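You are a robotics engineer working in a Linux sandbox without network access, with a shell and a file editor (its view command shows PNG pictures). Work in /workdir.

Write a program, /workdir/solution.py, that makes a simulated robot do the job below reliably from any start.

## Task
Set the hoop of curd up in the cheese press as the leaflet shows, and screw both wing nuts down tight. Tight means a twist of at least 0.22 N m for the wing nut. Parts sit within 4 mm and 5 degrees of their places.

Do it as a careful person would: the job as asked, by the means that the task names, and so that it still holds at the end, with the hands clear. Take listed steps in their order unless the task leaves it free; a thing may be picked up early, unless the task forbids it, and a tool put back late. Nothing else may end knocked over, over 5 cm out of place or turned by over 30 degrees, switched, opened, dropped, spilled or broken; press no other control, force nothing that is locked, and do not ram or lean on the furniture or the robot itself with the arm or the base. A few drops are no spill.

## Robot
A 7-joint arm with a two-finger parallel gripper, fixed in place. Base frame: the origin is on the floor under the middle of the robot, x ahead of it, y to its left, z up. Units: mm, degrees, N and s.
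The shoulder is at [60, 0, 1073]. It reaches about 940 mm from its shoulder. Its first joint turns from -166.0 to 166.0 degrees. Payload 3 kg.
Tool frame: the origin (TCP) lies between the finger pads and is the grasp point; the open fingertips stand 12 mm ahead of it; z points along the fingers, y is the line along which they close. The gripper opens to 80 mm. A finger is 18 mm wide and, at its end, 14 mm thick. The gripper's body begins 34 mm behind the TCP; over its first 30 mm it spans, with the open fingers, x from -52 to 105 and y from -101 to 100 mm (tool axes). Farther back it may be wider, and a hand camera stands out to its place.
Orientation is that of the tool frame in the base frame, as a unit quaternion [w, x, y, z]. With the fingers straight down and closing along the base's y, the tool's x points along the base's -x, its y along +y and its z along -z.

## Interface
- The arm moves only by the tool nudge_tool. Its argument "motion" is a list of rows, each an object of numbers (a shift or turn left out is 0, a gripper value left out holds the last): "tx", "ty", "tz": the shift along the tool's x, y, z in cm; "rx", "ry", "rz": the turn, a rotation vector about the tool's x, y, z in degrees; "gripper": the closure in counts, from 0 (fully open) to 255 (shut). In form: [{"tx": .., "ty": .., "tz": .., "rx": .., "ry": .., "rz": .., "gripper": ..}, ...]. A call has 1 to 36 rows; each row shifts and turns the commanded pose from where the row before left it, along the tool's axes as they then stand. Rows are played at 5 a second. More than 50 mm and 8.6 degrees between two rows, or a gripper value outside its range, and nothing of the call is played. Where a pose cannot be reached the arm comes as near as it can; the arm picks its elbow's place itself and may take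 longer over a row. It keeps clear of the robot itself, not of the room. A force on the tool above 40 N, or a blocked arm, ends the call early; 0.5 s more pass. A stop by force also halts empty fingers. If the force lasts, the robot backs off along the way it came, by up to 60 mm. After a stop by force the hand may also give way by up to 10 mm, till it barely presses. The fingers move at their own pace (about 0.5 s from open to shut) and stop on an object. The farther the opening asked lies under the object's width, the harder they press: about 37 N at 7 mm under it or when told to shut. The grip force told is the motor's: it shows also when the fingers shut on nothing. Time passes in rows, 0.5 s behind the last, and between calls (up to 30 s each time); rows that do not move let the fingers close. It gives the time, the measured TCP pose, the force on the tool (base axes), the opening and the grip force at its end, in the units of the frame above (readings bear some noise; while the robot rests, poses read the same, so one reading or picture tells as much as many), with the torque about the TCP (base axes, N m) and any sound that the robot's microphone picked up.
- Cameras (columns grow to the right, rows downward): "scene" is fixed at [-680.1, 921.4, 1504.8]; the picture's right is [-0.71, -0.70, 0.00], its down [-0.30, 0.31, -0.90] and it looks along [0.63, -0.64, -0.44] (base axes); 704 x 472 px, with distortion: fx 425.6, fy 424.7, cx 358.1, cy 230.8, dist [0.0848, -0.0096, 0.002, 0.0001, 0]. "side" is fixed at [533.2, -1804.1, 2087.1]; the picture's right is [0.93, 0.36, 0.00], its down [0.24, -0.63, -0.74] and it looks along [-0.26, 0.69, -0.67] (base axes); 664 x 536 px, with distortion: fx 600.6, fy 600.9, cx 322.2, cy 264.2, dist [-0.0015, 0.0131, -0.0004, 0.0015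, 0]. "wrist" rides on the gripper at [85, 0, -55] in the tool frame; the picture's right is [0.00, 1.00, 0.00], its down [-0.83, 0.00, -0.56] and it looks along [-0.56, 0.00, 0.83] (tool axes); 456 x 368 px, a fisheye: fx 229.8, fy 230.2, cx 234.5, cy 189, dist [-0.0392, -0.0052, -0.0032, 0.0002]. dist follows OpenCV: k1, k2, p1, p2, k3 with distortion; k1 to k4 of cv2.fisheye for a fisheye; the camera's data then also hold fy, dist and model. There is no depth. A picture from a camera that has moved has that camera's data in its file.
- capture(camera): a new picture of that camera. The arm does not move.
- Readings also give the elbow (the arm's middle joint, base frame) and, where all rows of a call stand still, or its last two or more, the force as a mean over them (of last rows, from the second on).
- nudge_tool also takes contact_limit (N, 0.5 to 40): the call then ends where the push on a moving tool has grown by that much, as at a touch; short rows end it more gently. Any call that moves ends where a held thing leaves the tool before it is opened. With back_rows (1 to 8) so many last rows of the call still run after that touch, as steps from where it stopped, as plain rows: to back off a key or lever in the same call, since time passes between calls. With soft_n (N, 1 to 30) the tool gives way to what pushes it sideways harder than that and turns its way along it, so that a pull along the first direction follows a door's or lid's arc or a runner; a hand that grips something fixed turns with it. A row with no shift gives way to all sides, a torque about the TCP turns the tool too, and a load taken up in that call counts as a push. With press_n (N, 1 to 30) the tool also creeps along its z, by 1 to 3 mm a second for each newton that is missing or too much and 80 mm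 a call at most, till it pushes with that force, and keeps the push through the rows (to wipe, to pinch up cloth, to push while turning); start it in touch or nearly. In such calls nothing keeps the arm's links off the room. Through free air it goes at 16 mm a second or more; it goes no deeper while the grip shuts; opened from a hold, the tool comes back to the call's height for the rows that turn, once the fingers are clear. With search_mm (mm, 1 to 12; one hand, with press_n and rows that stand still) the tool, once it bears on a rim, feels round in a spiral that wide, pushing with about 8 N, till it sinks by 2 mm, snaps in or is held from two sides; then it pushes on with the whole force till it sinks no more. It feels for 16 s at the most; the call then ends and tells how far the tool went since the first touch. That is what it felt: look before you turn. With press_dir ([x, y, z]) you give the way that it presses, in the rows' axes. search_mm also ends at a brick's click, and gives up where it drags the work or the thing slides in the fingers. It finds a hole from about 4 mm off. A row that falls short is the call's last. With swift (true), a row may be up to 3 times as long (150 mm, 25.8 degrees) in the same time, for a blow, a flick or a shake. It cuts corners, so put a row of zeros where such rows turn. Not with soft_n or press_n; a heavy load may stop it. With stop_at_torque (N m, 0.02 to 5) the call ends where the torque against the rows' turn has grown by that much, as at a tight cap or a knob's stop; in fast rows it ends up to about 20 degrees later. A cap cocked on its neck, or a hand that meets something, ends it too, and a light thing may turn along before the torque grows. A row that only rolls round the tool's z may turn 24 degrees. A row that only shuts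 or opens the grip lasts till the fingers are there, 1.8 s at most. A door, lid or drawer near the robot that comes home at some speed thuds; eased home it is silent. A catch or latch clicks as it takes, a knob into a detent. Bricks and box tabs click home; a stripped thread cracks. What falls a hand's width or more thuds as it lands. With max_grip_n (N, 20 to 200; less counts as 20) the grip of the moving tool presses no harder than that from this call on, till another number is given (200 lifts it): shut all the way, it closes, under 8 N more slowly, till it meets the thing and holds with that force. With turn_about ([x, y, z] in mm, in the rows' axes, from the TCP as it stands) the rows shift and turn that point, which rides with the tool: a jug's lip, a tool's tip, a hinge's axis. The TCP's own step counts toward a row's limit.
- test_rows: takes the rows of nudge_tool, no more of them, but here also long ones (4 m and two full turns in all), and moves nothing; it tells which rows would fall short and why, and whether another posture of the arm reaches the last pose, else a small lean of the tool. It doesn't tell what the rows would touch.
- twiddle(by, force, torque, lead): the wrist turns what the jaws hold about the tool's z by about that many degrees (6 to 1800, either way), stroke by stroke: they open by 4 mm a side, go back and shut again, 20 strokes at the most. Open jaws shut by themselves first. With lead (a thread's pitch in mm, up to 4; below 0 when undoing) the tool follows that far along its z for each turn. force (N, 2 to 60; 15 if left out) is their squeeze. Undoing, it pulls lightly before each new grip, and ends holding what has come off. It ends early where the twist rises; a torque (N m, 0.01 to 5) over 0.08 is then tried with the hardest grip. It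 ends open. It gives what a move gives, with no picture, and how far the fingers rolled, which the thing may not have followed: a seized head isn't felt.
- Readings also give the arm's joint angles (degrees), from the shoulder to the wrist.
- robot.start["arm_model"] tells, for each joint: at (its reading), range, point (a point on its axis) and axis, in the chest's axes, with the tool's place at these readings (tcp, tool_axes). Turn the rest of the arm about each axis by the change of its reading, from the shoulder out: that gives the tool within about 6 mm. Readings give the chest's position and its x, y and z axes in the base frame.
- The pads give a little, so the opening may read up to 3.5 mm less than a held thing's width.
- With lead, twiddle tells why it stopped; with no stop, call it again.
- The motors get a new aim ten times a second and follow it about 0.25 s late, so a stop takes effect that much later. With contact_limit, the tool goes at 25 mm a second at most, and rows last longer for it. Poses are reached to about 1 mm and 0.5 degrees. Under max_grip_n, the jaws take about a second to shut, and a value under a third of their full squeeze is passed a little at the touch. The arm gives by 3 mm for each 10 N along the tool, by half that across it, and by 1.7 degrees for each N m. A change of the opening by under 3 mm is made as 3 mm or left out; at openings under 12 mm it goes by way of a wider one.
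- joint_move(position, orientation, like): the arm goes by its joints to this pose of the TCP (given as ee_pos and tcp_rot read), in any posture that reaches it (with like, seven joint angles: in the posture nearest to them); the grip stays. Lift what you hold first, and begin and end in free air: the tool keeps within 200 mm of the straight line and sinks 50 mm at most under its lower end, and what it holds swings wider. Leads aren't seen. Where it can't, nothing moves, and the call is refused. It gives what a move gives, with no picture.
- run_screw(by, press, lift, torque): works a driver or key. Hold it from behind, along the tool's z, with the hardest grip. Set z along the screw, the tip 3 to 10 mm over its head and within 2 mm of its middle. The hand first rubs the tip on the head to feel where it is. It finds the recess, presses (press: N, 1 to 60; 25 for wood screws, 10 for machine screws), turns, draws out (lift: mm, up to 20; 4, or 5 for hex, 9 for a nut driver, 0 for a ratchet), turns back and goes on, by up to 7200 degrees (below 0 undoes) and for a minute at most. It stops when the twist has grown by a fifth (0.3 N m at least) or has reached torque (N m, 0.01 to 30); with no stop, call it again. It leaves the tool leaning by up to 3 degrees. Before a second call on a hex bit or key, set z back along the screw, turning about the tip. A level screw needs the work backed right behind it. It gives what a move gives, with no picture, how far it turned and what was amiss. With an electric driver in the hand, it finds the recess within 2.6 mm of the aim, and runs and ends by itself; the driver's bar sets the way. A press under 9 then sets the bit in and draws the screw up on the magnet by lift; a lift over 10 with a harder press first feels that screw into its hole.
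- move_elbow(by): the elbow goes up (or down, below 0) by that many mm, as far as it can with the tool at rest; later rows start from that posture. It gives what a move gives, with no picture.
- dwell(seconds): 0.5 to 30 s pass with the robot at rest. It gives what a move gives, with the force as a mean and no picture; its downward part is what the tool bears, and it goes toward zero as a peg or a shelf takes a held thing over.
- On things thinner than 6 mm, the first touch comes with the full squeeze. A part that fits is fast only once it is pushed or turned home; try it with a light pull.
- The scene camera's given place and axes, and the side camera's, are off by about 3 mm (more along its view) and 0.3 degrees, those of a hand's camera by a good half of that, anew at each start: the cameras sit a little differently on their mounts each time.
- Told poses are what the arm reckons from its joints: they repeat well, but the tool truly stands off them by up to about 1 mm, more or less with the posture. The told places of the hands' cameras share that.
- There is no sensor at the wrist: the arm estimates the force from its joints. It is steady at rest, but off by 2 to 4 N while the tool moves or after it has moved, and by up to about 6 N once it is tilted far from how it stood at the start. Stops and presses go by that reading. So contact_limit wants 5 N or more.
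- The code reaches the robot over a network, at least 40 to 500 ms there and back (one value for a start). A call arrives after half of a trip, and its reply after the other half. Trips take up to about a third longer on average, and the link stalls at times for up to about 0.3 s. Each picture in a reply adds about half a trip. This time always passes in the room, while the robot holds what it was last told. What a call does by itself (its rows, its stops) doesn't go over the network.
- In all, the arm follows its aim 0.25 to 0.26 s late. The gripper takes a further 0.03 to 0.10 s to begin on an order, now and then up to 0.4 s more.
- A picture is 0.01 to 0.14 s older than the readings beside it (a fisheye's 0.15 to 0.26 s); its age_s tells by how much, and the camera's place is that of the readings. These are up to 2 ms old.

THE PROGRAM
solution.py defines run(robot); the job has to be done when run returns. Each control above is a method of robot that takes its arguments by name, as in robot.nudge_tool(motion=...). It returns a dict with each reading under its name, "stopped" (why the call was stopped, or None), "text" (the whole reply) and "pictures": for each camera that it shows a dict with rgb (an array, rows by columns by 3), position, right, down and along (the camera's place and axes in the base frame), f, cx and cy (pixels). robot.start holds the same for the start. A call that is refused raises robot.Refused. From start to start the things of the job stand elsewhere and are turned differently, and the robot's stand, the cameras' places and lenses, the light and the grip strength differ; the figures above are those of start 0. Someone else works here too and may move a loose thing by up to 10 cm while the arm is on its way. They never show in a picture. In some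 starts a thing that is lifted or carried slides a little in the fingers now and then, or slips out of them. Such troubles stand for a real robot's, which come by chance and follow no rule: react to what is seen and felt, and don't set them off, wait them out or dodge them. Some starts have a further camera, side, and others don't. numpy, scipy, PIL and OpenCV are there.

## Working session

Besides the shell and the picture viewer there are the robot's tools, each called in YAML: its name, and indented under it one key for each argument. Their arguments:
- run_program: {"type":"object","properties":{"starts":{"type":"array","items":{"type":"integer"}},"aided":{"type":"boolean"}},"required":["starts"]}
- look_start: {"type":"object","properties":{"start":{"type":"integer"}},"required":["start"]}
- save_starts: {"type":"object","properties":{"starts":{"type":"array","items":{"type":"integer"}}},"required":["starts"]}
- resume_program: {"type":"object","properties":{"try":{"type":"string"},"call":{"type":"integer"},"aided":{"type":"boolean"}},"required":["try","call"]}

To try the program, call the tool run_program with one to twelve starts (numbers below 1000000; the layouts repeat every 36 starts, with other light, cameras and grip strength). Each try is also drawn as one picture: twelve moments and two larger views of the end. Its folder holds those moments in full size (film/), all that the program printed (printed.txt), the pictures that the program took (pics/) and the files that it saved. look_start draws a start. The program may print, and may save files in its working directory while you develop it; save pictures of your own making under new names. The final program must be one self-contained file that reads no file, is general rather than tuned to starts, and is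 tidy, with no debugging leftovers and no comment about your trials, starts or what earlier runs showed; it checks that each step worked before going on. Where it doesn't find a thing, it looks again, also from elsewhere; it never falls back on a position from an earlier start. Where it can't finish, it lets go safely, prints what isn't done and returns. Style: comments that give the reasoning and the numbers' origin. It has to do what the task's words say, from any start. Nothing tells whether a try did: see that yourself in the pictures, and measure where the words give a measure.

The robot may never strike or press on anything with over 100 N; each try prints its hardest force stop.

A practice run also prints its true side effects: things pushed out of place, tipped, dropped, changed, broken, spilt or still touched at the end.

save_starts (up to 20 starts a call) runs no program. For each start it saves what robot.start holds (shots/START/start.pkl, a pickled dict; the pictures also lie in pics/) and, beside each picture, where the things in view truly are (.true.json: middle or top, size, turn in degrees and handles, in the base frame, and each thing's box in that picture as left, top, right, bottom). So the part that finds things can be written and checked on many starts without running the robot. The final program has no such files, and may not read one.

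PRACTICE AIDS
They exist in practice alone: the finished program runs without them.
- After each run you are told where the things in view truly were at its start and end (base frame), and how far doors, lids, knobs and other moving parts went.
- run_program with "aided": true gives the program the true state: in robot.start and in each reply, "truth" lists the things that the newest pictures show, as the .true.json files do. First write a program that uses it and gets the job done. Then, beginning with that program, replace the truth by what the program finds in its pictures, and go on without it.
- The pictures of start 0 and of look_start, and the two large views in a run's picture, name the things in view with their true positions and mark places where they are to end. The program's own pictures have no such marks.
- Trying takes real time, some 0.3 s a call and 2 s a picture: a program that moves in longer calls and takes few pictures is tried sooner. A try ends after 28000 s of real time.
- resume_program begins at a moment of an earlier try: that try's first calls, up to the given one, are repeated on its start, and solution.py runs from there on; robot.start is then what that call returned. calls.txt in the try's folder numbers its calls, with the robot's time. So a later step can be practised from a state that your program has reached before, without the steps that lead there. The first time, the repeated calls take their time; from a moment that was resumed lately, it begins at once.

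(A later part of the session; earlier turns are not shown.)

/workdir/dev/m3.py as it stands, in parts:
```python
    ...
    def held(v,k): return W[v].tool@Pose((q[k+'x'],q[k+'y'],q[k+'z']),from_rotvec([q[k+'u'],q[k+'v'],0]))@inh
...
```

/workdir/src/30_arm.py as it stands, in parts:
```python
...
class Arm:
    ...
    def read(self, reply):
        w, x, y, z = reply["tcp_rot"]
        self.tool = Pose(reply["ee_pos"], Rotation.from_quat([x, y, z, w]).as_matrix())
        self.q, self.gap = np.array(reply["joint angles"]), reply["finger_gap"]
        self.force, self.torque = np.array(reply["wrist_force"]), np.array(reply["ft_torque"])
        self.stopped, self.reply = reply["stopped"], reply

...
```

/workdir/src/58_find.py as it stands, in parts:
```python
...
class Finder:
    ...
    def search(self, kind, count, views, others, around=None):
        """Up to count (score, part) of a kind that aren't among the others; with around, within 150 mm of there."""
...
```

```bash
cd /workdir; cat > dev/t23.py <<'E'
import glob,re,collections
ok=collections.defaultdict(list); bad=collections.defaultdict(list); held=collections.defaultdict(list)
for f in glob.glob('/workdir/runs/03[14]_*/log.txt'):
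    L=open(f).read().split('\n')
    for i,l in enumerate(L):
        m=re.search(r'sight_seated score ([\d.]+) (.*?) tilt',l)
        if m:
            if 'done' in L[i+1]: ok[m[2]].append(float(m[1]))
            elif m[2]!='wing nut': bad[m[2]].append(float(m[1]))
            else: bad['nut2'].append(float(m[1]))
        m=re.search(r'sight_held score ([\d.]+) (.*?) tilt',l)
        if m: held[m[2]].append(float(m[1]))
for k in ok: print(k,'ok',sorted(ok[k])[:5],'other',sorted(bad[k]),'held',sorted(held[k])[:4])
print(sorted(bad['nut2'])[:16])
E
python3 dev/t23.py
```

```text
drip pan ok [0.55, 0.55, 0.67, 0.68, 0.68] other [] held [0.41, 0.41, 0.42, 0.51]
drain cup ok [0.49, 0.66, 0.67, 0.68, 0.68] other [] held [0.47, 0.48, 0.5, 0.51]
hoop ok [0.65, 0.67, 0.68, 0.69, 0.69] other [] held [0.59, 0.7, 0.71, 0.72]
follower ok [0.22, 0.48, 0.51, 0.52, 0.57] other [0.08, 0.11, 0.15] held [0.51, 0.51, 0.51, 0.53]
pusher block ok [0.46, 0.5, 0.54, 0.55, 0.55] other [0.0, 0.06, 0.06, 0.06, 0.07, 0.07, 0.08, 0.08, 0.11] held [0.06, 0.4, 0.43, 0.46]
cross bar ok [0.49, 0.55, 0.55, 0.57, 0.58] other [0.0, 0.04, 0.06, 0.11, 0.12, 0.12] held [0.57, 0.58, 0.58, 0.59]
spring ok [0.32, 0.42, 0.45, 0.49, 0.5] other [0.0, 0.04, 0.04, 0.06, 0.1, 0.12, 0.47, 0.51] held [0.31, 0.34, 0.36, 0.39]
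collar ok [0.42, 0.47, 0.47, 0.49, 0.5] other [0.49] held [0.56, 0.56, 0.56, 0.59]
wing nut ok [0.2, 0.34, 0.37, 0.4, 0.48] other [] held [0.25, 0.25, 0.28, 0.29]
[0.13, 0.14, 0.15, 0.17, 0.19, 0.19, 0.21, 0.23, 0.23, 0.29, 0.32, 0.35, 0.37, 0.38, 0.38, 0.39]
```

```bash
cd /workdir && wc -l src/*.py && cat src/10_geometry.py src/20_parts.py
```

```text
   208 src/10_geometry.py
    94 src/20_parts.py
   181 src/30_arm.py
   200 src/40_room.py
   202 src/50_view.py
    94 src/55_fit.py
   202 src/58_find.py
   128 src/60_grips.py
   242 src/70_scene.py
   592 src/80_job.py
  2143 total
import contextlib
import copy
import functools
import itertools

import cv2
import numpy as np
from scipy.spatial import cKDTree
from scipy.spatial.transform import Rotation

X, Y, Z = np.eye(3)


# ---------------------------------------------------------------- geometry

def unit(v):
    v = np.asarray(v, float)
    return v / (np.linalg.norm(v, axis=-1, keepdims=True) + 1e-12)


def norm(v):
    return float(np.linalg.norm(v))


def from_rotvec(v):
    return cv2.Rodrigues(np.radians(v))[0]


def rotvec(R):
    return np.degrees(cv2.Rodrigues(np.ascontiguousarray(R))[0].ravel())


def turn(axis, degrees):
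    return from_rotvec(unit(axis) * degrees)


def spin(axis, degrees):
    """Rotations about x, y or z (0, 1, 2) for one angle or an array of them."""
    t = np.radians(degrees)
    R = np.zeros(np.shape(t) + (3, 3))
    i, j = (axis + 1) % 3, (axis + 2) % 3
    R[..., axis, axis], R[..., i, i], R[..., j, j], R[..., j, i], R[..., i, j] = 1, np.cos(t), np.cos(t), np.sin(t), -np.sin(t)
    return R


def twist(R):
    """How far a rotation turns about the vertical, apart from its tilt."""
    return float(np.degrees(np.arctan2(R[1, 0] - R[0, 1], R[0, 0] + R[1, 1])))


def angle(a, b):
    return float(np.degrees(np.arccos(np.clip(unit(a) @ unit(b), -1, 1))))


def swing(a, b):
    """The smallest rotation that takes direction a to direction b."""
    axis = np.cross(a, b)
    if norm(axis) < 1e-9:
        axis = np.cross(a, X if abs(unit(a)[0]) < 0.9 else Y)
    return turn(axis, angle(a, b))


def heading(v):
    return float(np.degrees(np.arctan2(v[1], v[0])))


def level(v):
    return np.array([v[0], v[1], 0.0])


class Pose:
    """A place p and a rotation R; @ chains poses or maps points."""

    def __init__(self, p=(0, 0, 0), R=np.eye(3)):
        self.p, self.R = np.array(p, float), np.array(R, float)

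    def __matmul__(self, other):
        if isinstance(other, Pose):
            return Pose(self.R @ other.p + self.p, self.R @ other.R)
        return np.asarray(other, float) @ self.R.T + self.p

    def __add__(self, shift):
        return Pose(self.p + shift, self.R)

    def inv(self):
        return Pose(-self.R.T @ self.p, self.R.T)

    def moved(self, d):
        """Shifted by d[:3] and turned about its own origin by the rotation vector d[3:]."""
        return Pose(self.p + d[:3], from_rotvec(d[3:]) @ self.R)

    def toward(self, other, share):
        return self.moved(share * self.gap_to(other))

    def gap_to(self, other):
        return np.r_[other.p - self.p, rotvec(other.R @ self.R.T)]

    @property
    def axis(self):
        return self.R[:, 2]


class Solid:
    """A flat outline that is either spun about z (as r, z pairs) or given a thickness along z."""

    CELL = 0.25     # mm per cell of the outline's raster

    def __init__(self, outline, depth=None, at=Pose(), faint=()):
        self.outline, self.depth, self.at, self.faint = np.array(outline, float), depth, at, faint
        self.to_local = at.inv()
        ahead = np.roll(self.outline, -1, 0)
        area = np.sum(self.outline[:, 0] * ahead[:, 1] - self.outline[:, 1] * ahead[:, 0])
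        self.normals = unit((ahead - self.outline)[:, ::-1] * [1, -1]) * np.sign(area)
        low, high = self.outline.min(0), self.outline.max(0)
        self.origin = low - 2 * self.CELL
        cells = (self.outline - self.origin) / self.CELL
        self.raster = np.zeros(np.ceil(cells.max(0)[::-1]).astype(int) + 3, np.uint8)
        cv2.fillPoly(self.raster, [np.round(cells * 8).astype(np.int32)], 1, shift=3)
        if depth is None:
            self.low, self.high = np.array([-high[0], -high[0], low[1]]), np.array([high[0], high[0], high[1]])
        else:
            self.low, self.high = np.r_[low, depth[0]], np.r_[high, depth[1]]

    def contains(self, q):
        """For points in the solid's own axes."""
        flat = (np.hypot(q[..., 0], q[..., 1]), q[..., 2]) if self.depth is None else (q[..., 0], q[..., 1])
        i, j = (np.clip((flat[k] - self.origin[k]) / self.CELL + 0.5, 0, self.raster.shape[1 - k] - 1).astype(int)
                for k in (0, 1))
        return (self.raster[j, i] > 0) & (q[..., 2] >= self.low[2]) & (q[..., 2] <= self.high[2])

    def hides(self, eye, points):
        """Which points the solid hides from the eye: their rays are sampled where they cross its box."""
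        eye, points = self.to_local @ eye, self.to_local @ points
        ray = eye - points + 1e-9
        a, b = (self.low - points) / ray, (self.high - points) / ray
        length = np.linalg.norm(ray, axis=1)
        first = np.maximum(np.minimum(a, b).max(1), 1.0 / length)    # a point doesn't hide itself
        last = np.minimum(np.maximum(a, b).min(1), 1)
        hidden = first < last
        if hidden.any():
            steps = int(np.clip(((last - first) * length)[hidden].max() / 0.8, 4, 120))
            t = first[hidden, None] + (last - first)[hidden, None] * np.linspace(0, 1, steps)
            hidden[hidden] = self.contains(points[hidden, None] + t[..., None] * ray[hidden, None]).any(1)
        return hidden

    def skin(self, step):
        """Points spread over the surface, and their outward normals."""
        found = []
        for a, b, n in zip(self.outline, np.roll(self.outline, -1, 0), self.normals):
            for u, v in np.linspace(a, b, int(np.ceil(norm(b - a) / step)) + 1):
                if self.depth is not None:
                    z = np.linspace(*self.depth, int(np.ceil(np.ptp(self.depth) / step)) + 1)
                    found.append(np.c_[u + 0 * z, v + 0 * z, z, np.tile([n[0], n[1], 0], (len(z), 1))])
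                elif max(a[0], b[0]) > 0:
                    t = np.linspace(0, 2 * np.pi, max(8, int(6.3 * u / step)), endpoint=False)
                    c, s = np.cos(t), np.sin(t)
                    found.append(np.c_[u * c, u * s, v + 0 * t, n[0] * c, n[0] * s, n[1] + 0 * t])
        if self.depth is not None:
            grid = np.mgrid[self.low[0]:self.high[0]:step, self.low[1]:self.high[1]:step].reshape(2, -1).T + step / 2
            for z, side in zip(self.depth, (-1, 1)):
                face = np.c_[grid, np.tile([z, 0, 0, side], (len(grid), 1))]
                found.append(face[self.contains(face[:, :3])])
        found = np.vstack(found)
        return self.at @ found[:, :3], found[:, 3:] @ self.at.R.T

    def edges(self, eye, step):
        """Points on the rims and outlines that may show from the eye, with their tangents.

        The third array holds the same points a hair off the surface, for the test of what is hidden."""
        eye = self.to_local @ eye
        out, ahead, normals = self.outline, np.roll(self.outline, -1, 0), self.normals
        corners = unit(normals + np.roll(normals, 1, 0))
        found = []

        def line(a, b, off):
            count = max(1, int(norm(b - a) / step))
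            points = a + (b - a) * ((np.arange(count) + 0.5) / count)[:, None]
            found.append((points, np.tile(unit(b - a), (count, 1)), points + 0.5 * off))

        for k, (a, b, n, c) in enumerate(zip(out, ahead, normals, corners)):
            if self.depth is None:
                if a[0] > 0 and k not in self.faint:
                    t = np.linspace(0, 2 * np.pi, max(12, int(6.3 * a[0] / step)), endpoint=False)
                    radial = np.c_[np.cos(t), np.sin(t), 0 * t]
                    points = a[0] * radial + a[1] * Z
                    found.append((points, np.cross(Z, radial), points + 0.5 * (c[0] * radial + c[1] * Z)))
                if n[0] > 0.5:
                    # The outline of a cone runs where its normal is square to the line of sight.
                    cosine = (a[0] - n[1] * (eye[2] - a[1]) / n[0]) / (np.hypot(eye[0], eye[1]) + 1e-9)
                    for side in (-1, 1) if abs(cosine) < 1 else ():
                        t = np.arctan2(eye[1], eye[0]) + side * np.arccos(cosine)
                        radial = np.array([np.cos(t), np.sin(t), 0])
                        line(a[0] * radial + a[1] * Z, b[0] * radial + b[1] * Z, radial)
            else:
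                for z, side in zip(self.depth, (-1, 1)):
                    line(np.r_[a, z], np.r_[b, z], unit(np.r_[n, side]))
                if n @ normals[k - 1] < 0.3:
                    line(np.r_[a, self.depth[0]], np.r_[a, self.depth[1]], np.r_[c, 0])
        points, tangents, lifted = (np.vstack(column) for column in zip(*found))
        return self.at @ points, tangents @ self.at.R.T, self.at @ lifted


def box(x, y, z):
    return Solid([(x[0], y[0]), (x[1], y[0]), (x[1], y[1]), (x[0], y[1])], depth=z)


def tube(outer, inner, low, high, x=0.0, y=0.0, faint=()):
    return Solid([(inner, low), (outer, low), (outer, high), (inner, high)], at=Pose((x, y, 0)), faint=faint)


# ---------------------------------------------------------------- the parts
# Sizes in mm, measured by fitting these shapes to close pictures. Each part's origin is the
# middle of its underside as it sits in the press.

class Kind:
    """What all parts of one name share. rests lists how it may lie: its tilt about x, the turn
    about the vertical after which it looks the same again (0 for any), and its roll about its axis."""

    def __init__(self, name, colour, solids, step=4.0, rests=((0, 0, 0),)):
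        self.name, self.colour, self.solids, self.rests = name, colour, solids, rests
        self.pieces, normals = zip(*(s.skin(step) for s in solids))
        self.skin, self.normals = np.vstack(self.pieces), np.vstack(normals)
        self.low, self.high = self.skin.min(0), self.skin.max(0)
        self.radius, self.height = self.high[0], self.high[2]
        self.middle = (self.low + self.high) * Z / 2
        self.reach = np.linalg.norm(self.skin - self.middle, axis=1).max()


class Thing:
    def __init__(self, kind, pose):
        self.kind, self.pose = kind, pose

    @property
    def middle(self):
        return self.pose @ self.kind.middle

    @property
    def tilt(self):
        return angle(self.pose.axis, Z)

    def hides(self, eye, points):
        ray = points - eye
        along = np.clip(ray @ (self.middle - eye) / (ray ** 2).sum(1), 0, 1)
        near = np.linalg.norm(eye + along[:, None] * ray - self.middle, axis=1) < self.kind.reach
        if near.any():
            local = self.pose.inv()
            near[near] = np.any([s.hides(local @ eye, local @ points[near]) for s in self.kind.solids], 0)
        return near

    def overlaps(self, other):
        """Whether the two would be in each other, by more than a fit's error."""
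        if norm(self.middle - other.middle) > self.kind.reach + other.kind.reach:
            return False
        points = (other.pose.inv() @ self.pose) @ self.kind.skin
        return np.any([s.contains(s.to_local @ points) for s in other.kind.solids], 0).mean() > 0.08


DECK = 24.5         # top of the press's wooden base
ROD_X = 82.0        # the rods stand this far from its middle
ROD_TOP = 220.0
THREAD_END = 181.0  # below this the rods are a little thicker
BOARD_THICK = 12.0
PEGS = [(150, -35), (205, -35), (150, 25), (205, 25)]   # in the board's axes; the collars come on two
WING = [(10, 1.6), (23.3, 15.3), (22.3, 20.8), (18.8, 23.3), (11.4, 20.1), (7, 12.5)]

BASE = Kind("press base", "dark wood",
            [box((-104.9, 104.9), (-61.8, 61.8), (0, 22.8))]
            + [tube(3.9, 0, DECK + 6, ROD_TOP, x, faint=(1,)) for x in (-ROD_X, ROD_X)]
            + [tube(2.4, 0, DECK, DECK + 10, x, y) for x in (-41.8, 41.8) for y in (-41.8, 41.8)],
            step=5, rests=[(0, 180, 0)])
PAN = Kind("drip pan", "plain", [Solid([(0, 0), (53.7, 0), (57.3, 17), (54.4, 17), (50.9, 2.5), (0, 2.5)])], step=5)
CUP = Kind("drain cup", "blue", [Solid([(0, 0), (48.2, 0), (48.8, 28), (46, 28), (45.5, 3.2), (0, 3.2)])], step=5)
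HOOP = Kind("hoop", "plain", [Solid([(0, 0), (44.5, 0), (44.5, 90), (42.4, 90), (42.4, 53.6), (0, 53.6)])], step=5)
FOLLOWER = Kind("follower", "light wood", [Solid([(0, 0), (40.6, 0), (40.6, 12.6), (12, 12.6), (12, 40), (0, 40)])])
BLOCK = Kind("pusher block", "dark wood", [Solid([(0, 16), (13, 16), (13, 0), (21.7, 0), (21.7, 36), (0, 36)])],
             rests=[(0, 0, 0), (90, 360, 0), (180, 0, 0)])
BAR = Kind("cross bar", "dark wood",
           [box((-99.9, 99.9), (-14.9, 14.9), (0, 17.7))] + [tube(4.9, 0, 17.6, 17.7, x) for x in (-ROD_X, ROD_X)],
           rests=[(0, 180, 0)])
HOLE = Kind("hole in the bar", "dark wood", [tube(14, 4.9, 0, 17.7)])
ROD_END = Kind("rod's end", "plain", [Solid([(0, -1.2), (3.9, -1.2), (2.8, 0), (0, 0)])])
SPRING = Kind("spring", "red", [Solid([(5.3, 1.7), (7, 0), (8.8, 1.7), (8.8, 28.3), (7, 30), (5.3, 28.3)], faint=(1, 4))],
              step=3, rests=[(0, 0, 0), (90, 180, 0)])
COLLAR = Kind("collar", "brass", [tube(11.9, 4.8, 0, 8)], step=3, rests=[(0, 0, 0), (90, 180, 0)])
NUT = Kind("wing nut", "plain",
           [tube(10, 4.4, 0, 12)]
           + [Solid(np.multiply(WING, [side, 1]), depth=(-2, 2), at=Pose(R=turn(X, 90))) for side in (-1, 1)],
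           step=3, rests=[(0, 180, 0), (90, 360, -15), (90, 360, 15), (125, 360, 0)])
BOARD = Kind("board", "mat", [box((-329.8, 329.8), (-149.7, 149.7), (-BOARD_THICK, 0)), box((-322.1, 322.1), (-141.9, 141.9), (-0.1, 0))],
             step=8)
PEG_SET = Kind("pegs", "light wood", [tube(4, 0, 0, 18, x, y) for x, y in PEGS])
# The leaflet, 420 mm wide, leans back behind the board. This slab is larger than it and stands a little before it.
SHEET = Pose((0, 178, -BOARD_THICK), turn(X, 54))
LEAFLET = Kind("leaflet", "plain", [Solid([(-226, 0), (226, 0), (226, 340), (-226, 340)], depth=(-1, 0), at=SHEET + Y * -15)],
               step=12)

# A finger, from its pad's face outward, and a slightly larger shape for what it hides.
UPRIGHT = Pose(R=[[0, 0, 1], [1, 0, 0], [0, 1, 0]])
FINGER = Kind("finger", "plain", [Solid([(9.1, -4.8), (9.1, 9.6), (14.2, 9.6), (14.2, -4.8), (15.2, -4.9), (26.5, -22.2),
                                         (26.5, -35), (17.4, -35), (17.4, -22.2), (8.3, -4.9)], (-9.4, 9.4), UPRIGHT)])
FINGER_SHADE = Kind("finger", "plain", [Solid([(-0.3, -5), (-0.3, 12.5), (16, 12.5), (17, -3), (28, -20), (28, -35),
                                               (12, -35), (12, -20), (8, -5)], (-10, 10), UPRIGHT)])
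```

```bash
cd /workdir && cat src/30_arm.py src/40_room.py
```

```text
# ---------------------------------------------------------------- the arm

OPEN = 80.0


class Trouble(Exception):
    """A step didn't go as meant; the caller looks again and decides."""


class Chain:
    """The arm's kinematics, to foresee its reach and where its links will be.

    The links' lengths are those of arm_model, written for the arm stretched straight up."""

    UPPER, FORE, HAND = np.array([82.5, 0, 316]), np.array([-82.5, 0, 384]), np.array([-88, 0, 207])

    def __init__(self, start):
        model = start["arm_model"]
        self.shoulder = np.add(start["chest position"], model["point"][0])
        self.range = np.array(model["range"]) + [4, -4]
        # The elbow is straight at 27 degrees, and an arm that has passed that point doesn't come back.
        self.range[3, 0] = 36

    def forward(self, q):
        """The tool's pose, and a point on each joint's axis and that axis."""
        R, p, points, axes = np.eye(3), self.shoulder, np.empty((7, 3)), np.empty((7, 3))
        for i, link in enumerate((None, None, self.UPPER, self.FORE, None, self.HAND, None)):
            points[i], axes[i] = p, R[:, 2 - i % 2]
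            R = R @ spin(2 - i % 2, q[i])
            p = p if link is None else p + R @ link
        return Pose(p, R), points, axes

    def allowed(self, q, spare=0):
        return np.all((q > self.range[:, 0] + spare) & (q < self.range[:, 1] - spare), axis=-1)

    @staticmethod
    def twin(q):
        """The other setting of the shoulder's three joints that puts the arm in the same place."""
        return np.r_[q[0] % 360 - 180, -q[1], q[2] % 360 - 180, q[3:]]

    def postures(self, tool):
        """Elbow-up joint angles for a pose, in closed form for every 6 degrees of the last joint."""
        q7 = np.arange(self.range[6, 0] + 3, self.range[6, 1], 6.0)
        V = tool.R @ spin(2, -q7)
        e = np.einsum("nij,ni->nj", V, self.shoulder - tool.p + V @ self.HAND)    # wrist to shoulder
        a, b = norm(self.UPPER), norm(self.FORE)
        with np.errstate(invalid="ignore"):
            q4 = angle(self.UPPER, self.FORE) + np.degrees(np.arccos(((e ** 2).sum(1) - a * a - b * b) / (2 * a * b)))
            d = -self.FORE - spin(1, -q4) @ self.UPPER      # the same line in the forearm's axes
            q6 = np.degrees(np.arctan2(e[:, 0], -e[:, 2]) - np.arccos(-d[:, 2] / np.hypot(e[:, 0], e[:, 2])))
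        f = np.einsum("nij,nj->ni", spin(1, q6), e)
        q5 = (np.degrees(np.arctan2(d[:, 1], d[:, 0]) - np.arctan2(f[:, 1], f[:, 0])) + 180) % 360 - 180
        U = V @ spin(1, -q6) @ spin(2, -q5) @ spin(1, -q4)
        side = np.sign(-U[:, 2, 0])
        q123 = np.degrees([np.arctan2(side * U[:, 1, 2], side * U[:, 0, 2]), side * np.arccos(np.clip(U[:, 2, 2], -1, 1)),
                           np.arctan2(side * U[:, 2, 1], -side * U[:, 2, 0])])
        q = np.c_[q123.T, q4, q5, q6, q7]
        return q[self.allowed(q) & (np.abs(q[:, 2]) < 85) & (np.abs(q[:, 4]) < 130)]

    def follow(self, q, goal):
        """Joints for a pose near that of q, by least joint motion as the arm itself does; None if out of range."""
        for _ in range(8):
            tool, points, axes = self.forward(q)
            gap = tool.gap_to(goal)
            if np.abs(gap).max() < 0.3:
                return q if self.allowed(q) else None
            jacobian = np.vstack([np.radians(np.cross(axes, tool.p - points).T), axes.T])
            step = jacobian.T @ np.linalg.solve(jacobian @ jacobian.T + 1e-4 * np.eye(6), gap)
            q = q + step * min(1, 20 / np.abs(step).max())
        return None

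    def stretch(self, tool):
        """How near the wrist can be to the shoulder for this pose."""
        line = self.shoulder - (tool.p - self.HAND[2] * tool.axis)
        along = line @ tool.axis
        return np.hypot(along, norm(line - along * tool.axis) + self.HAND[0])

    def reaches(self, tool):
        return self.stretch(tool) < 717     # the span of the arm with the elbow at its limit

    def balls(self, q):
        """Balls that cover the forearm and the wrist, which bulges 130 mm to one side."""
        _, points, axes = self.forward(q)
        wrist, fore, side, roll = points[4], axes[4], axes[5], axes[6]
        head = points[6] - self.HAND[2] * roll
        centres = [wrist, wrist + 40 * side, wrist + 80 * side, wrist + 85 * side - 55 * fore,
                   wrist + 80 * side - 110 * fore, wrist + 55 * side - 165 * fore, wrist - 220 * fore,
                   wrist - 290 * fore, (wrist + head) / 2, head - 30 * roll, head + 15 * roll, head + 55 * roll]
        return np.array(centres), np.array([56, 60, 55, 45, 42, 48, 62, 62, 54, 52, 50, 48])


def between(a, b, way=0, mm=45.0, degrees=8.0, ease=False):
    """Poses from a to b. The turn is split into one about the vertical and a tilt, so that what
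    hangs level stays level; way adds a whole turn to go round the other side."""
    yaw = twist(b.R @ a.R.T)
    tilt = rotvec(spin(2, -yaw) @ b.R @ a.R.T)
    yaw -= 360 * np.sign(yaw) * way
    count = max(1, int(np.ceil(max(norm(b.p - a.p) / mm, np.hypot(yaw, norm(tilt)) / degrees))))
    steps = np.ones(count)
    if ease and count > 1:
        steps = np.r_[0.5, steps[1:], 0.5]
    return [Pose(a.p + s * (b.p - a.p), spin(2, s * yaw) @ from_rotvec(s * tilt) @ a.R)
            for s in np.cumsum(steps) / steps.sum()]


class Arm:
    """Turns poses into rows and keeps the newest readings."""

    def __init__(self, robot):
        self.robot, self.chain = robot, Chain(robot.start)
        self.read(robot.start)
        self.aim = self.tool    # rows count from the commanded pose, which the arm misses by up to 1 mm

    def read(self, reply):
        w, x, y, z = reply["tcp_rot"]
        self.tool = Pose(reply["ee_pos"], Rotation.from_quat([x, y, z, w]).as_matrix())
        self.q, self.gap = np.array(reply["joint angles"]), reply["finger_gap"]
        self.force, self.torque = np.array(reply["wrist_force"]), np.array(reply["ft_torque"])
        self.stopped, self.reply = reply["stopped"], reply

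    def play(self, poses, **options):
        """Go through the poses; a number among them is an opening for the jaws. True if nothing stopped the arm."""
        for first in range(0, len(poses), 36):
            rows = []
            for pose in poses[first:first + 36]:
                if not isinstance(pose, Pose):
                    rows.append({"gripper": int(round(255 * (1 - np.clip(pose, 0, OPEN) / OPEN)))})
                    continue
                step = self.aim.inv() @ pose
                rows.append(dict(zip(("tx", "ty", "tz", "rx", "ry", "rz"), np.r_[step.p / 10, rotvec(step.R)].tolist())))
                self.aim = pose
            self.read(self.robot.nudge_tool(motion=rows, **options))
            miss = self.tool.gap_to(self.aim)
            if self.stopped or "press_n" in options or norm(miss[:3]) > 12 or norm(miss[3:]) > 6:
                self.aim = self.tool
                return not self.stopped and "press_n" in options
        return True

    def line(self, goal, mm=20.0, degrees=8.0, **options):
        return self.play(between(self.aim, goal, mm=mm, degrees=degrees, ease=True), **options)

    def repose(self, q):
        """Swing to another posture. Where the robot finds no way, it may find one with the elbow raised."""
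        goal = self.chain.forward(q)[0]
        x, y, z, w = Rotation.from_matrix(goal.R).as_quat().tolist()
        for _ in range(2):
            try:
                self.read(self.robot.joint_move(position=goal.p.tolist(), orientation=[w, x, y, z], like=q.tolist()))
                self.aim = self.tool if self.stopped else goal
                return not self.stopped
            except self.robot.Refused:
                with contextlib.suppress(self.robot.Refused):
                    self.read(self.robot.move_elbow(by=200))
        return False

    def travel(self, steps):
        """Carry out a plan of Room.plan."""
        for step in steps:
            if not (self.play(step) if isinstance(step, list) else self.repose(step)):
                raise Trouble(f"stopped on the way: {self.stopped or 'out of reach'}")

    def settle(self, goal, mm=0.35, degrees=0.35):
        """The joints stick within about a millimetre of their aim: shift the aim till the reading fits."""
        for _ in range(5):
            miss = self.tool.gap_to(goal)
            if norm(miss[:2]) < mm and abs(miss[2]) < 2 * mm and norm(miss[3:]) < degrees:
                break
            self.line(self.aim.moved(0.8 * miss))

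    def jaws(self, gap):
        self.play([gap])

    def roll(self, degrees, step, sink=0.0):
        """Poses that roll the tool about its own z from its aim, and sink it along that."""
        count = int(np.ceil(abs(degrees) / step))
        return [self.aim @ Pose(Z * sink * i / count, spin(2, degrees * i / count)) for i in range(1, count + 1)]

    def rest(self, seconds=0.5):
        self.read(self.robot.dwell(seconds=seconds))


# ---------------------------------------------------------------- keeping clear

CAMERA = Pose((85, 0, -55), turn(Y, -34.2))


# (frame, low, high, margin) of the boxes that cover the hand, in the tool's axes. It is the same to both sides.
HAND = [(Pose(), (-23, -102, -70), (23, 102, -34), 3.0),        # body, slim toward the fingers
        (Pose(), (-33, -104, -150), (33, 104, -70), 4.0),
        (Pose(), (-52, -18, -88), (-20, 18, -45), 3.0),         # the box on its back
        (Pose(), (20, -8, -110), (90, 8, -68), 3.0),            # camera stalk
        (CAMERA, (-15, -16, -30), (15, 16, 1), 4.0)]
FINGER_STEPS = [(0, 14.5, -5, 12), (4, 21, -15, -5), (9, 26.5, -35, -15)]    # y from the pad's face, and z
AMPLE = 16.0    # more room than this isn't told apart


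class Body:
    """The hand at one opening, with what it holds."""

    def __init__(self, gap, held=None):
        self.frames, self.centres, self.halves, self.margins, self.corners = self.boxes(round(gap))
        self.load = None if held is None else held.pose @ held.kind.skin[::3]
        self.low, self.high = self.corners.min((0, 1)) - AMPLE, self.corners.max((0, 1)) + AMPLE

    @staticmethod
    @functools.cache
    def boxes(gap):
        boxes = HAND + [(Pose(), (-9.5, gap / 2 + inner, top), (9.5, gap / 2 + outer, bottom), 0.5)
                        for inner, outer, top, bottom in FINGER_STEPS]
        frames = np.float32([frame.R.T for frame, *_ in boxes])
        centres = np.float32([frame.R.T @ frame.p + np.add(low, high) / 2 for frame, low, high, _ in boxes])
        halves = np.float32([np.subtract(high, low) / 2 for _, low, high, _ in boxes])
        corners = np.array([frame @ list(itertools.product(*zip(low, high))) for frame, low, high, _ in boxes])
        return frames, centres[..., None], halves[..., None], np.array([b[3] for b in boxes]), \
            np.hstack([corners, corners * [1, -1, 1]])


def rise(chain, pose, z):
    """Corners that lead up to height z, drawing in toward the shoulder if the arm is stretched."""
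    up = top = pose + Z * max(0, z - pose.p[2])
    while chain.stretch(top) > max(704, chain.stretch(pose)):
        top = top + 5 * unit(level(chain.shoulder - top.p))
    return [top] if top is up else [pose.toward(up, 0.5), top]


class Room:
    """What the arm has to keep clear of, as a cloud of points over a table and a board."""

    def __init__(self, chain, board, things):
        self.chain, self.to_board, self.top = chain, board.pose.inv(), board.pose.p[2]
        rim = BOARD.skin[(BOARD.skin[:, 2] == 0) & (BOARD.normals[:, 2] == 0)]
        cloud = np.vstack([board.pose @ np.vstack([rim, PEG_SET.skin])] + [t.pose @ t.kind.skin for t in things])
        self.tree, self.cloud = cKDTree(cloud), np.ascontiguousarray(cloud.T, np.float32)

    def floor(self, points):
        """Height of the board or the table under the points."""
        q = self.to_board @ points
        return self.top - BOARD_THICK * ((np.abs(q[..., 0]) > 330) | (np.abs(q[..., 1]) > 150))

    def hand_room(self, tool, body):
        """Least distance from the hand and its load to anything, less each piece's margin."""
        corners = tool @ body.corners
        room = min(AMPLE, ((corners[..., 2] - self.floor(corners)).min(1) - body.margins).min())
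        x, y, z = np.float32(tool.R.T) @ self.cloud - np.float32(tool.R.T @ tool.p)[:, None]
        near = np.flatnonzero((z < body.high[2]) & (np.abs(y) < body.high[1]) & (x > body.low[0]) & (x < body.high[0]))
        if len(near) and room > 0:
            out = np.abs(body.frames @ np.array([x[near], np.abs(y[near]), z[near]]) - body.centres) - body.halves
            distance = np.sqrt((np.maximum(out, 0) ** 2).sum(1)) + np.minimum(out.max(1), 0)
            room = min(room, (distance.min(1) - body.margins).min())
        if body.load is not None and room > -3:
            load = tool @ body.load
            room = min(room, (load[:, 2] - self.floor(load)).min(),
                       self.tree.query(load, distance_upper_bound=AMPLE + 3)[0].min() - 3)
        return room

    def arm_room(self, q):
        """As hand_room, for the links. Their place is foreseen to about 8 mm."""
        centres, radii = self.chain.balls(q)
        return (np.minimum(self.tree.query(centres, distance_upper_bound=120)[0], centres[:, 2] - self.top) - radii).min() - 8

    def trace(self, q, poses, spare=0):
        """The joints at the end of the poses, or None if one is out of reach or a link would touch."""
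        for pose in poses:
            last, q = q, self.chain.follow(q, pose)
            if q is None or not self.chain.allowed(q, spare) or np.abs(q - last).max() > 45 or self.arm_room(q) < 0:
                return None
        return q

    def routes(self, a, b, loaded):
        """Lists of corner poses from a to b, the best first: over the top, or round the press's front."""
        def in_front(pose):
            return pose + self.to_board.R[1] * min(0, -130 - (self.to_board @ pose.p)[1])

        ways = [(0, [b])]
        for z in self.top + np.array([90, 130, 180, 240, 270, 310, 360, 420]):
            up, down = rise(self.chain, a, z), rise(self.chain, b, z)[::-1] + [b]
            out, back = in_front(up[-1]), in_front(down[0])
            via = self.to_board.inv() @ (0, -200, z - self.top)     # over the table's edge: a last resort with a load
            ways += [(0, up + middle + down) for middle in ([], [out], [back], [out, back])]
            ways.append((1000 * loaded, up + [Pose(via, a.R), Pose(via, b.R)] + down))
        costs = [cost + sum(norm(v.p - u.p) + 10 for u, v in zip([a] + way, way)) for cost, way in ways]
        return [ways[i][1] for i in np.argsort(costs)]

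    def inner_routes(self, a, b, body):
        """Routes that draw a load in from the table's edges while it is low: from higher up it would bounce 100 mm."""
        at = self.to_board @ a.p
        way = level(self.to_board.R.T @ (np.clip(at, [-220, -70, 0], [220, 70, 0]) - at))
        for share, up in itertools.product((1, 0.6), (0, 30)) if b.p[2] > a.p[2] + 80 and norm(way) > 25 else ():
            legs = [a + Z * up, a + Z * up + share * way]
            if self.clear([a] + legs, body) > 8:
                return [legs + corners for corners in self.routes(legs[-1], b, True)[:12]]
        return []

    def route(self, q, a, b, body, spare=10.0):
        """Poses that lead from a to b with room to spare, and the joints there; or None."""
        at_a, at_b = (min(spare, self.hand_room(end, body) - 0.5) for end in (a, b))
        if at_b < 0:
            return None

        def free(pose):
            need = min(spare, at_a + 0.1 * max(0, norm(pose.p - a.p) - 60), at_b + 0.1 * max(0, norm(pose.p - b.p) - 60))
            if norm((pose.p - a.p)[:2]) > 1:    # what is in touch at the start may only rise
                need = max(need, 0)
            return self.chain.reaches(pose) and self.hand_room(pose, body) >= need

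        failed, loaded = 0, body.load is not None
        for corners in (self.inner_routes(a, b, body) if loaded else []) + self.routes(a, b, loaded):
            legs = [(u, v) for u, v in zip([a] + corners, corners) if norm(u.gap_to(v)) > 0.01]
            for way in (0, 1):
                ways = [way * (norm(u.gap_to(v)[3:]) > 20) for u, v in legs]
                if way and not any(ways):
                    continue
                poses = [p for (u, v), w in zip(legs, ways) for p in between(u, v, w, ease=True)]
                roll = q[6] + sum(rotvec(u.R.T @ v.R)[2] for u, v in zip([a] + poses, poses)) \
                    + heading(b.p - self.chain.shoulder) - heading(a.p - self.chain.shoulder)
                if not self.chain.range[6, 0] - 40 < roll < self.chain.range[6, 1] + 40:
                    continue
                fine = [p for u, v in zip([a] + poses, poses) for p in (u.toward(v, 0.33), u.toward(v, 0.67), v)]
                if all(map(free, fine[::7])) and all(map(free, fine)):
                    end = self.trace(q, poses)
                    if end is not None:
                        return poses, end
                    failed += 1
                    if failed > 18:
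                        return None
        return None

    def strain(self, q):
        """A cost for the elbow's lean and for joints near their ends."""
        ends = np.minimum(q - self.chain.range[:, 0], self.chain.range[:, 1] - q)
        return 4 * abs(self.chain.forward(q)[2][3, 2]) + 0.01 * abs(q[2]) + 0.2 * max(0, 20 - ends.min())

    def postures(self, tool):
        """(cost, joint angles) for the postures in which the links keep clear at this pose, the best first."""
        rooms = [(self.arm_room(q), q) for q in self.chain.postures(tool)]
        return sorted(((self.strain(q) + 0.3 * max(0, 15 - room), q) for room, q in rooms if room > 0), key=lambda c: c[0])

    def hub(self, pose, body):
        """An upright pose in free air before the press, with fingers and load 60 mm over the rods, turned like pose."""
        x = np.clip((self.to_board @ pose.p)[0], -120, 120)
        hang = 12 if body.load is None else max(12, body.load[:, 2].max())
        return Pose(self.to_board.inv() @ (x, -150, ROD_TOP + 60 + hang), swing(pose.axis, -Z) @ pose.R)

    def plan(self, q, start, legs, body, repose=True):
        """How to get to legs[0] such that the straight moves through the other legs work too.

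        Returns a list of steps (lists of poses, or joint angles to swing to) and the joints at the last
        leg; or None. The arm's own choice of elbow is tried first, then a change of posture at the hub."""
        def onward(q, legs):
            return self.trace(q, [p for u, v in zip(legs, legs[1:]) for p in between(u, v, mm=20)], 4)

        if self.hand_room(legs[0], body) < 0:
            return None
        direct = self.route(q, start, legs[0], body)
        end = direct and onward(direct[1], legs)
        plan = None if end is None else ([direct[0]], end)
        if not repose or plan and self.strain(end) < (3 if body.load is None else 6):
            return plan
        out = self.route(q, start, self.hub(start, body), body)
        for _, q_deep in self.postures(legs[:2][-1])[:3] if out else ():
            q_first, end = onward(q_deep, legs[:2][::-1]), onward(q_deep, legs[1:])
            if q_first is not None and end is not None and not (plan and self.strain(plan[1]) < self.strain(end) + 1.5):
                back = self.route(q_first, legs[0], self.hub(legs[0], body), body)
                for q_hub in sorted([back[1], self.chain.twin(back[1])], key=lambda c: norm(c - out[1])) if back else ():
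                    inward = back[0][-2::-1] + [legs[0]]
                    q_first = self.trace(q_hub, inward, 4)
                    q_last = None if q_first is None else onward(q_first, legs)
                    if q_last is not None:
                        return [out[0], q_hub, inward], q_last
        return plan

    def clear(self, legs, body):
        """The hand's least room on the straight moves through the legs; below 0 if it touches or is out of reach."""
        room = AMPLE
        for pose in [legs[0]] + [p for u, v in zip(legs, legs[1:]) for p in between(u, v, mm=12)]:
            room = min(room, self.hand_room(pose, body)) if self.chain.reaches(pose) else -1.0
            if room < 0:
                break
        return room
```

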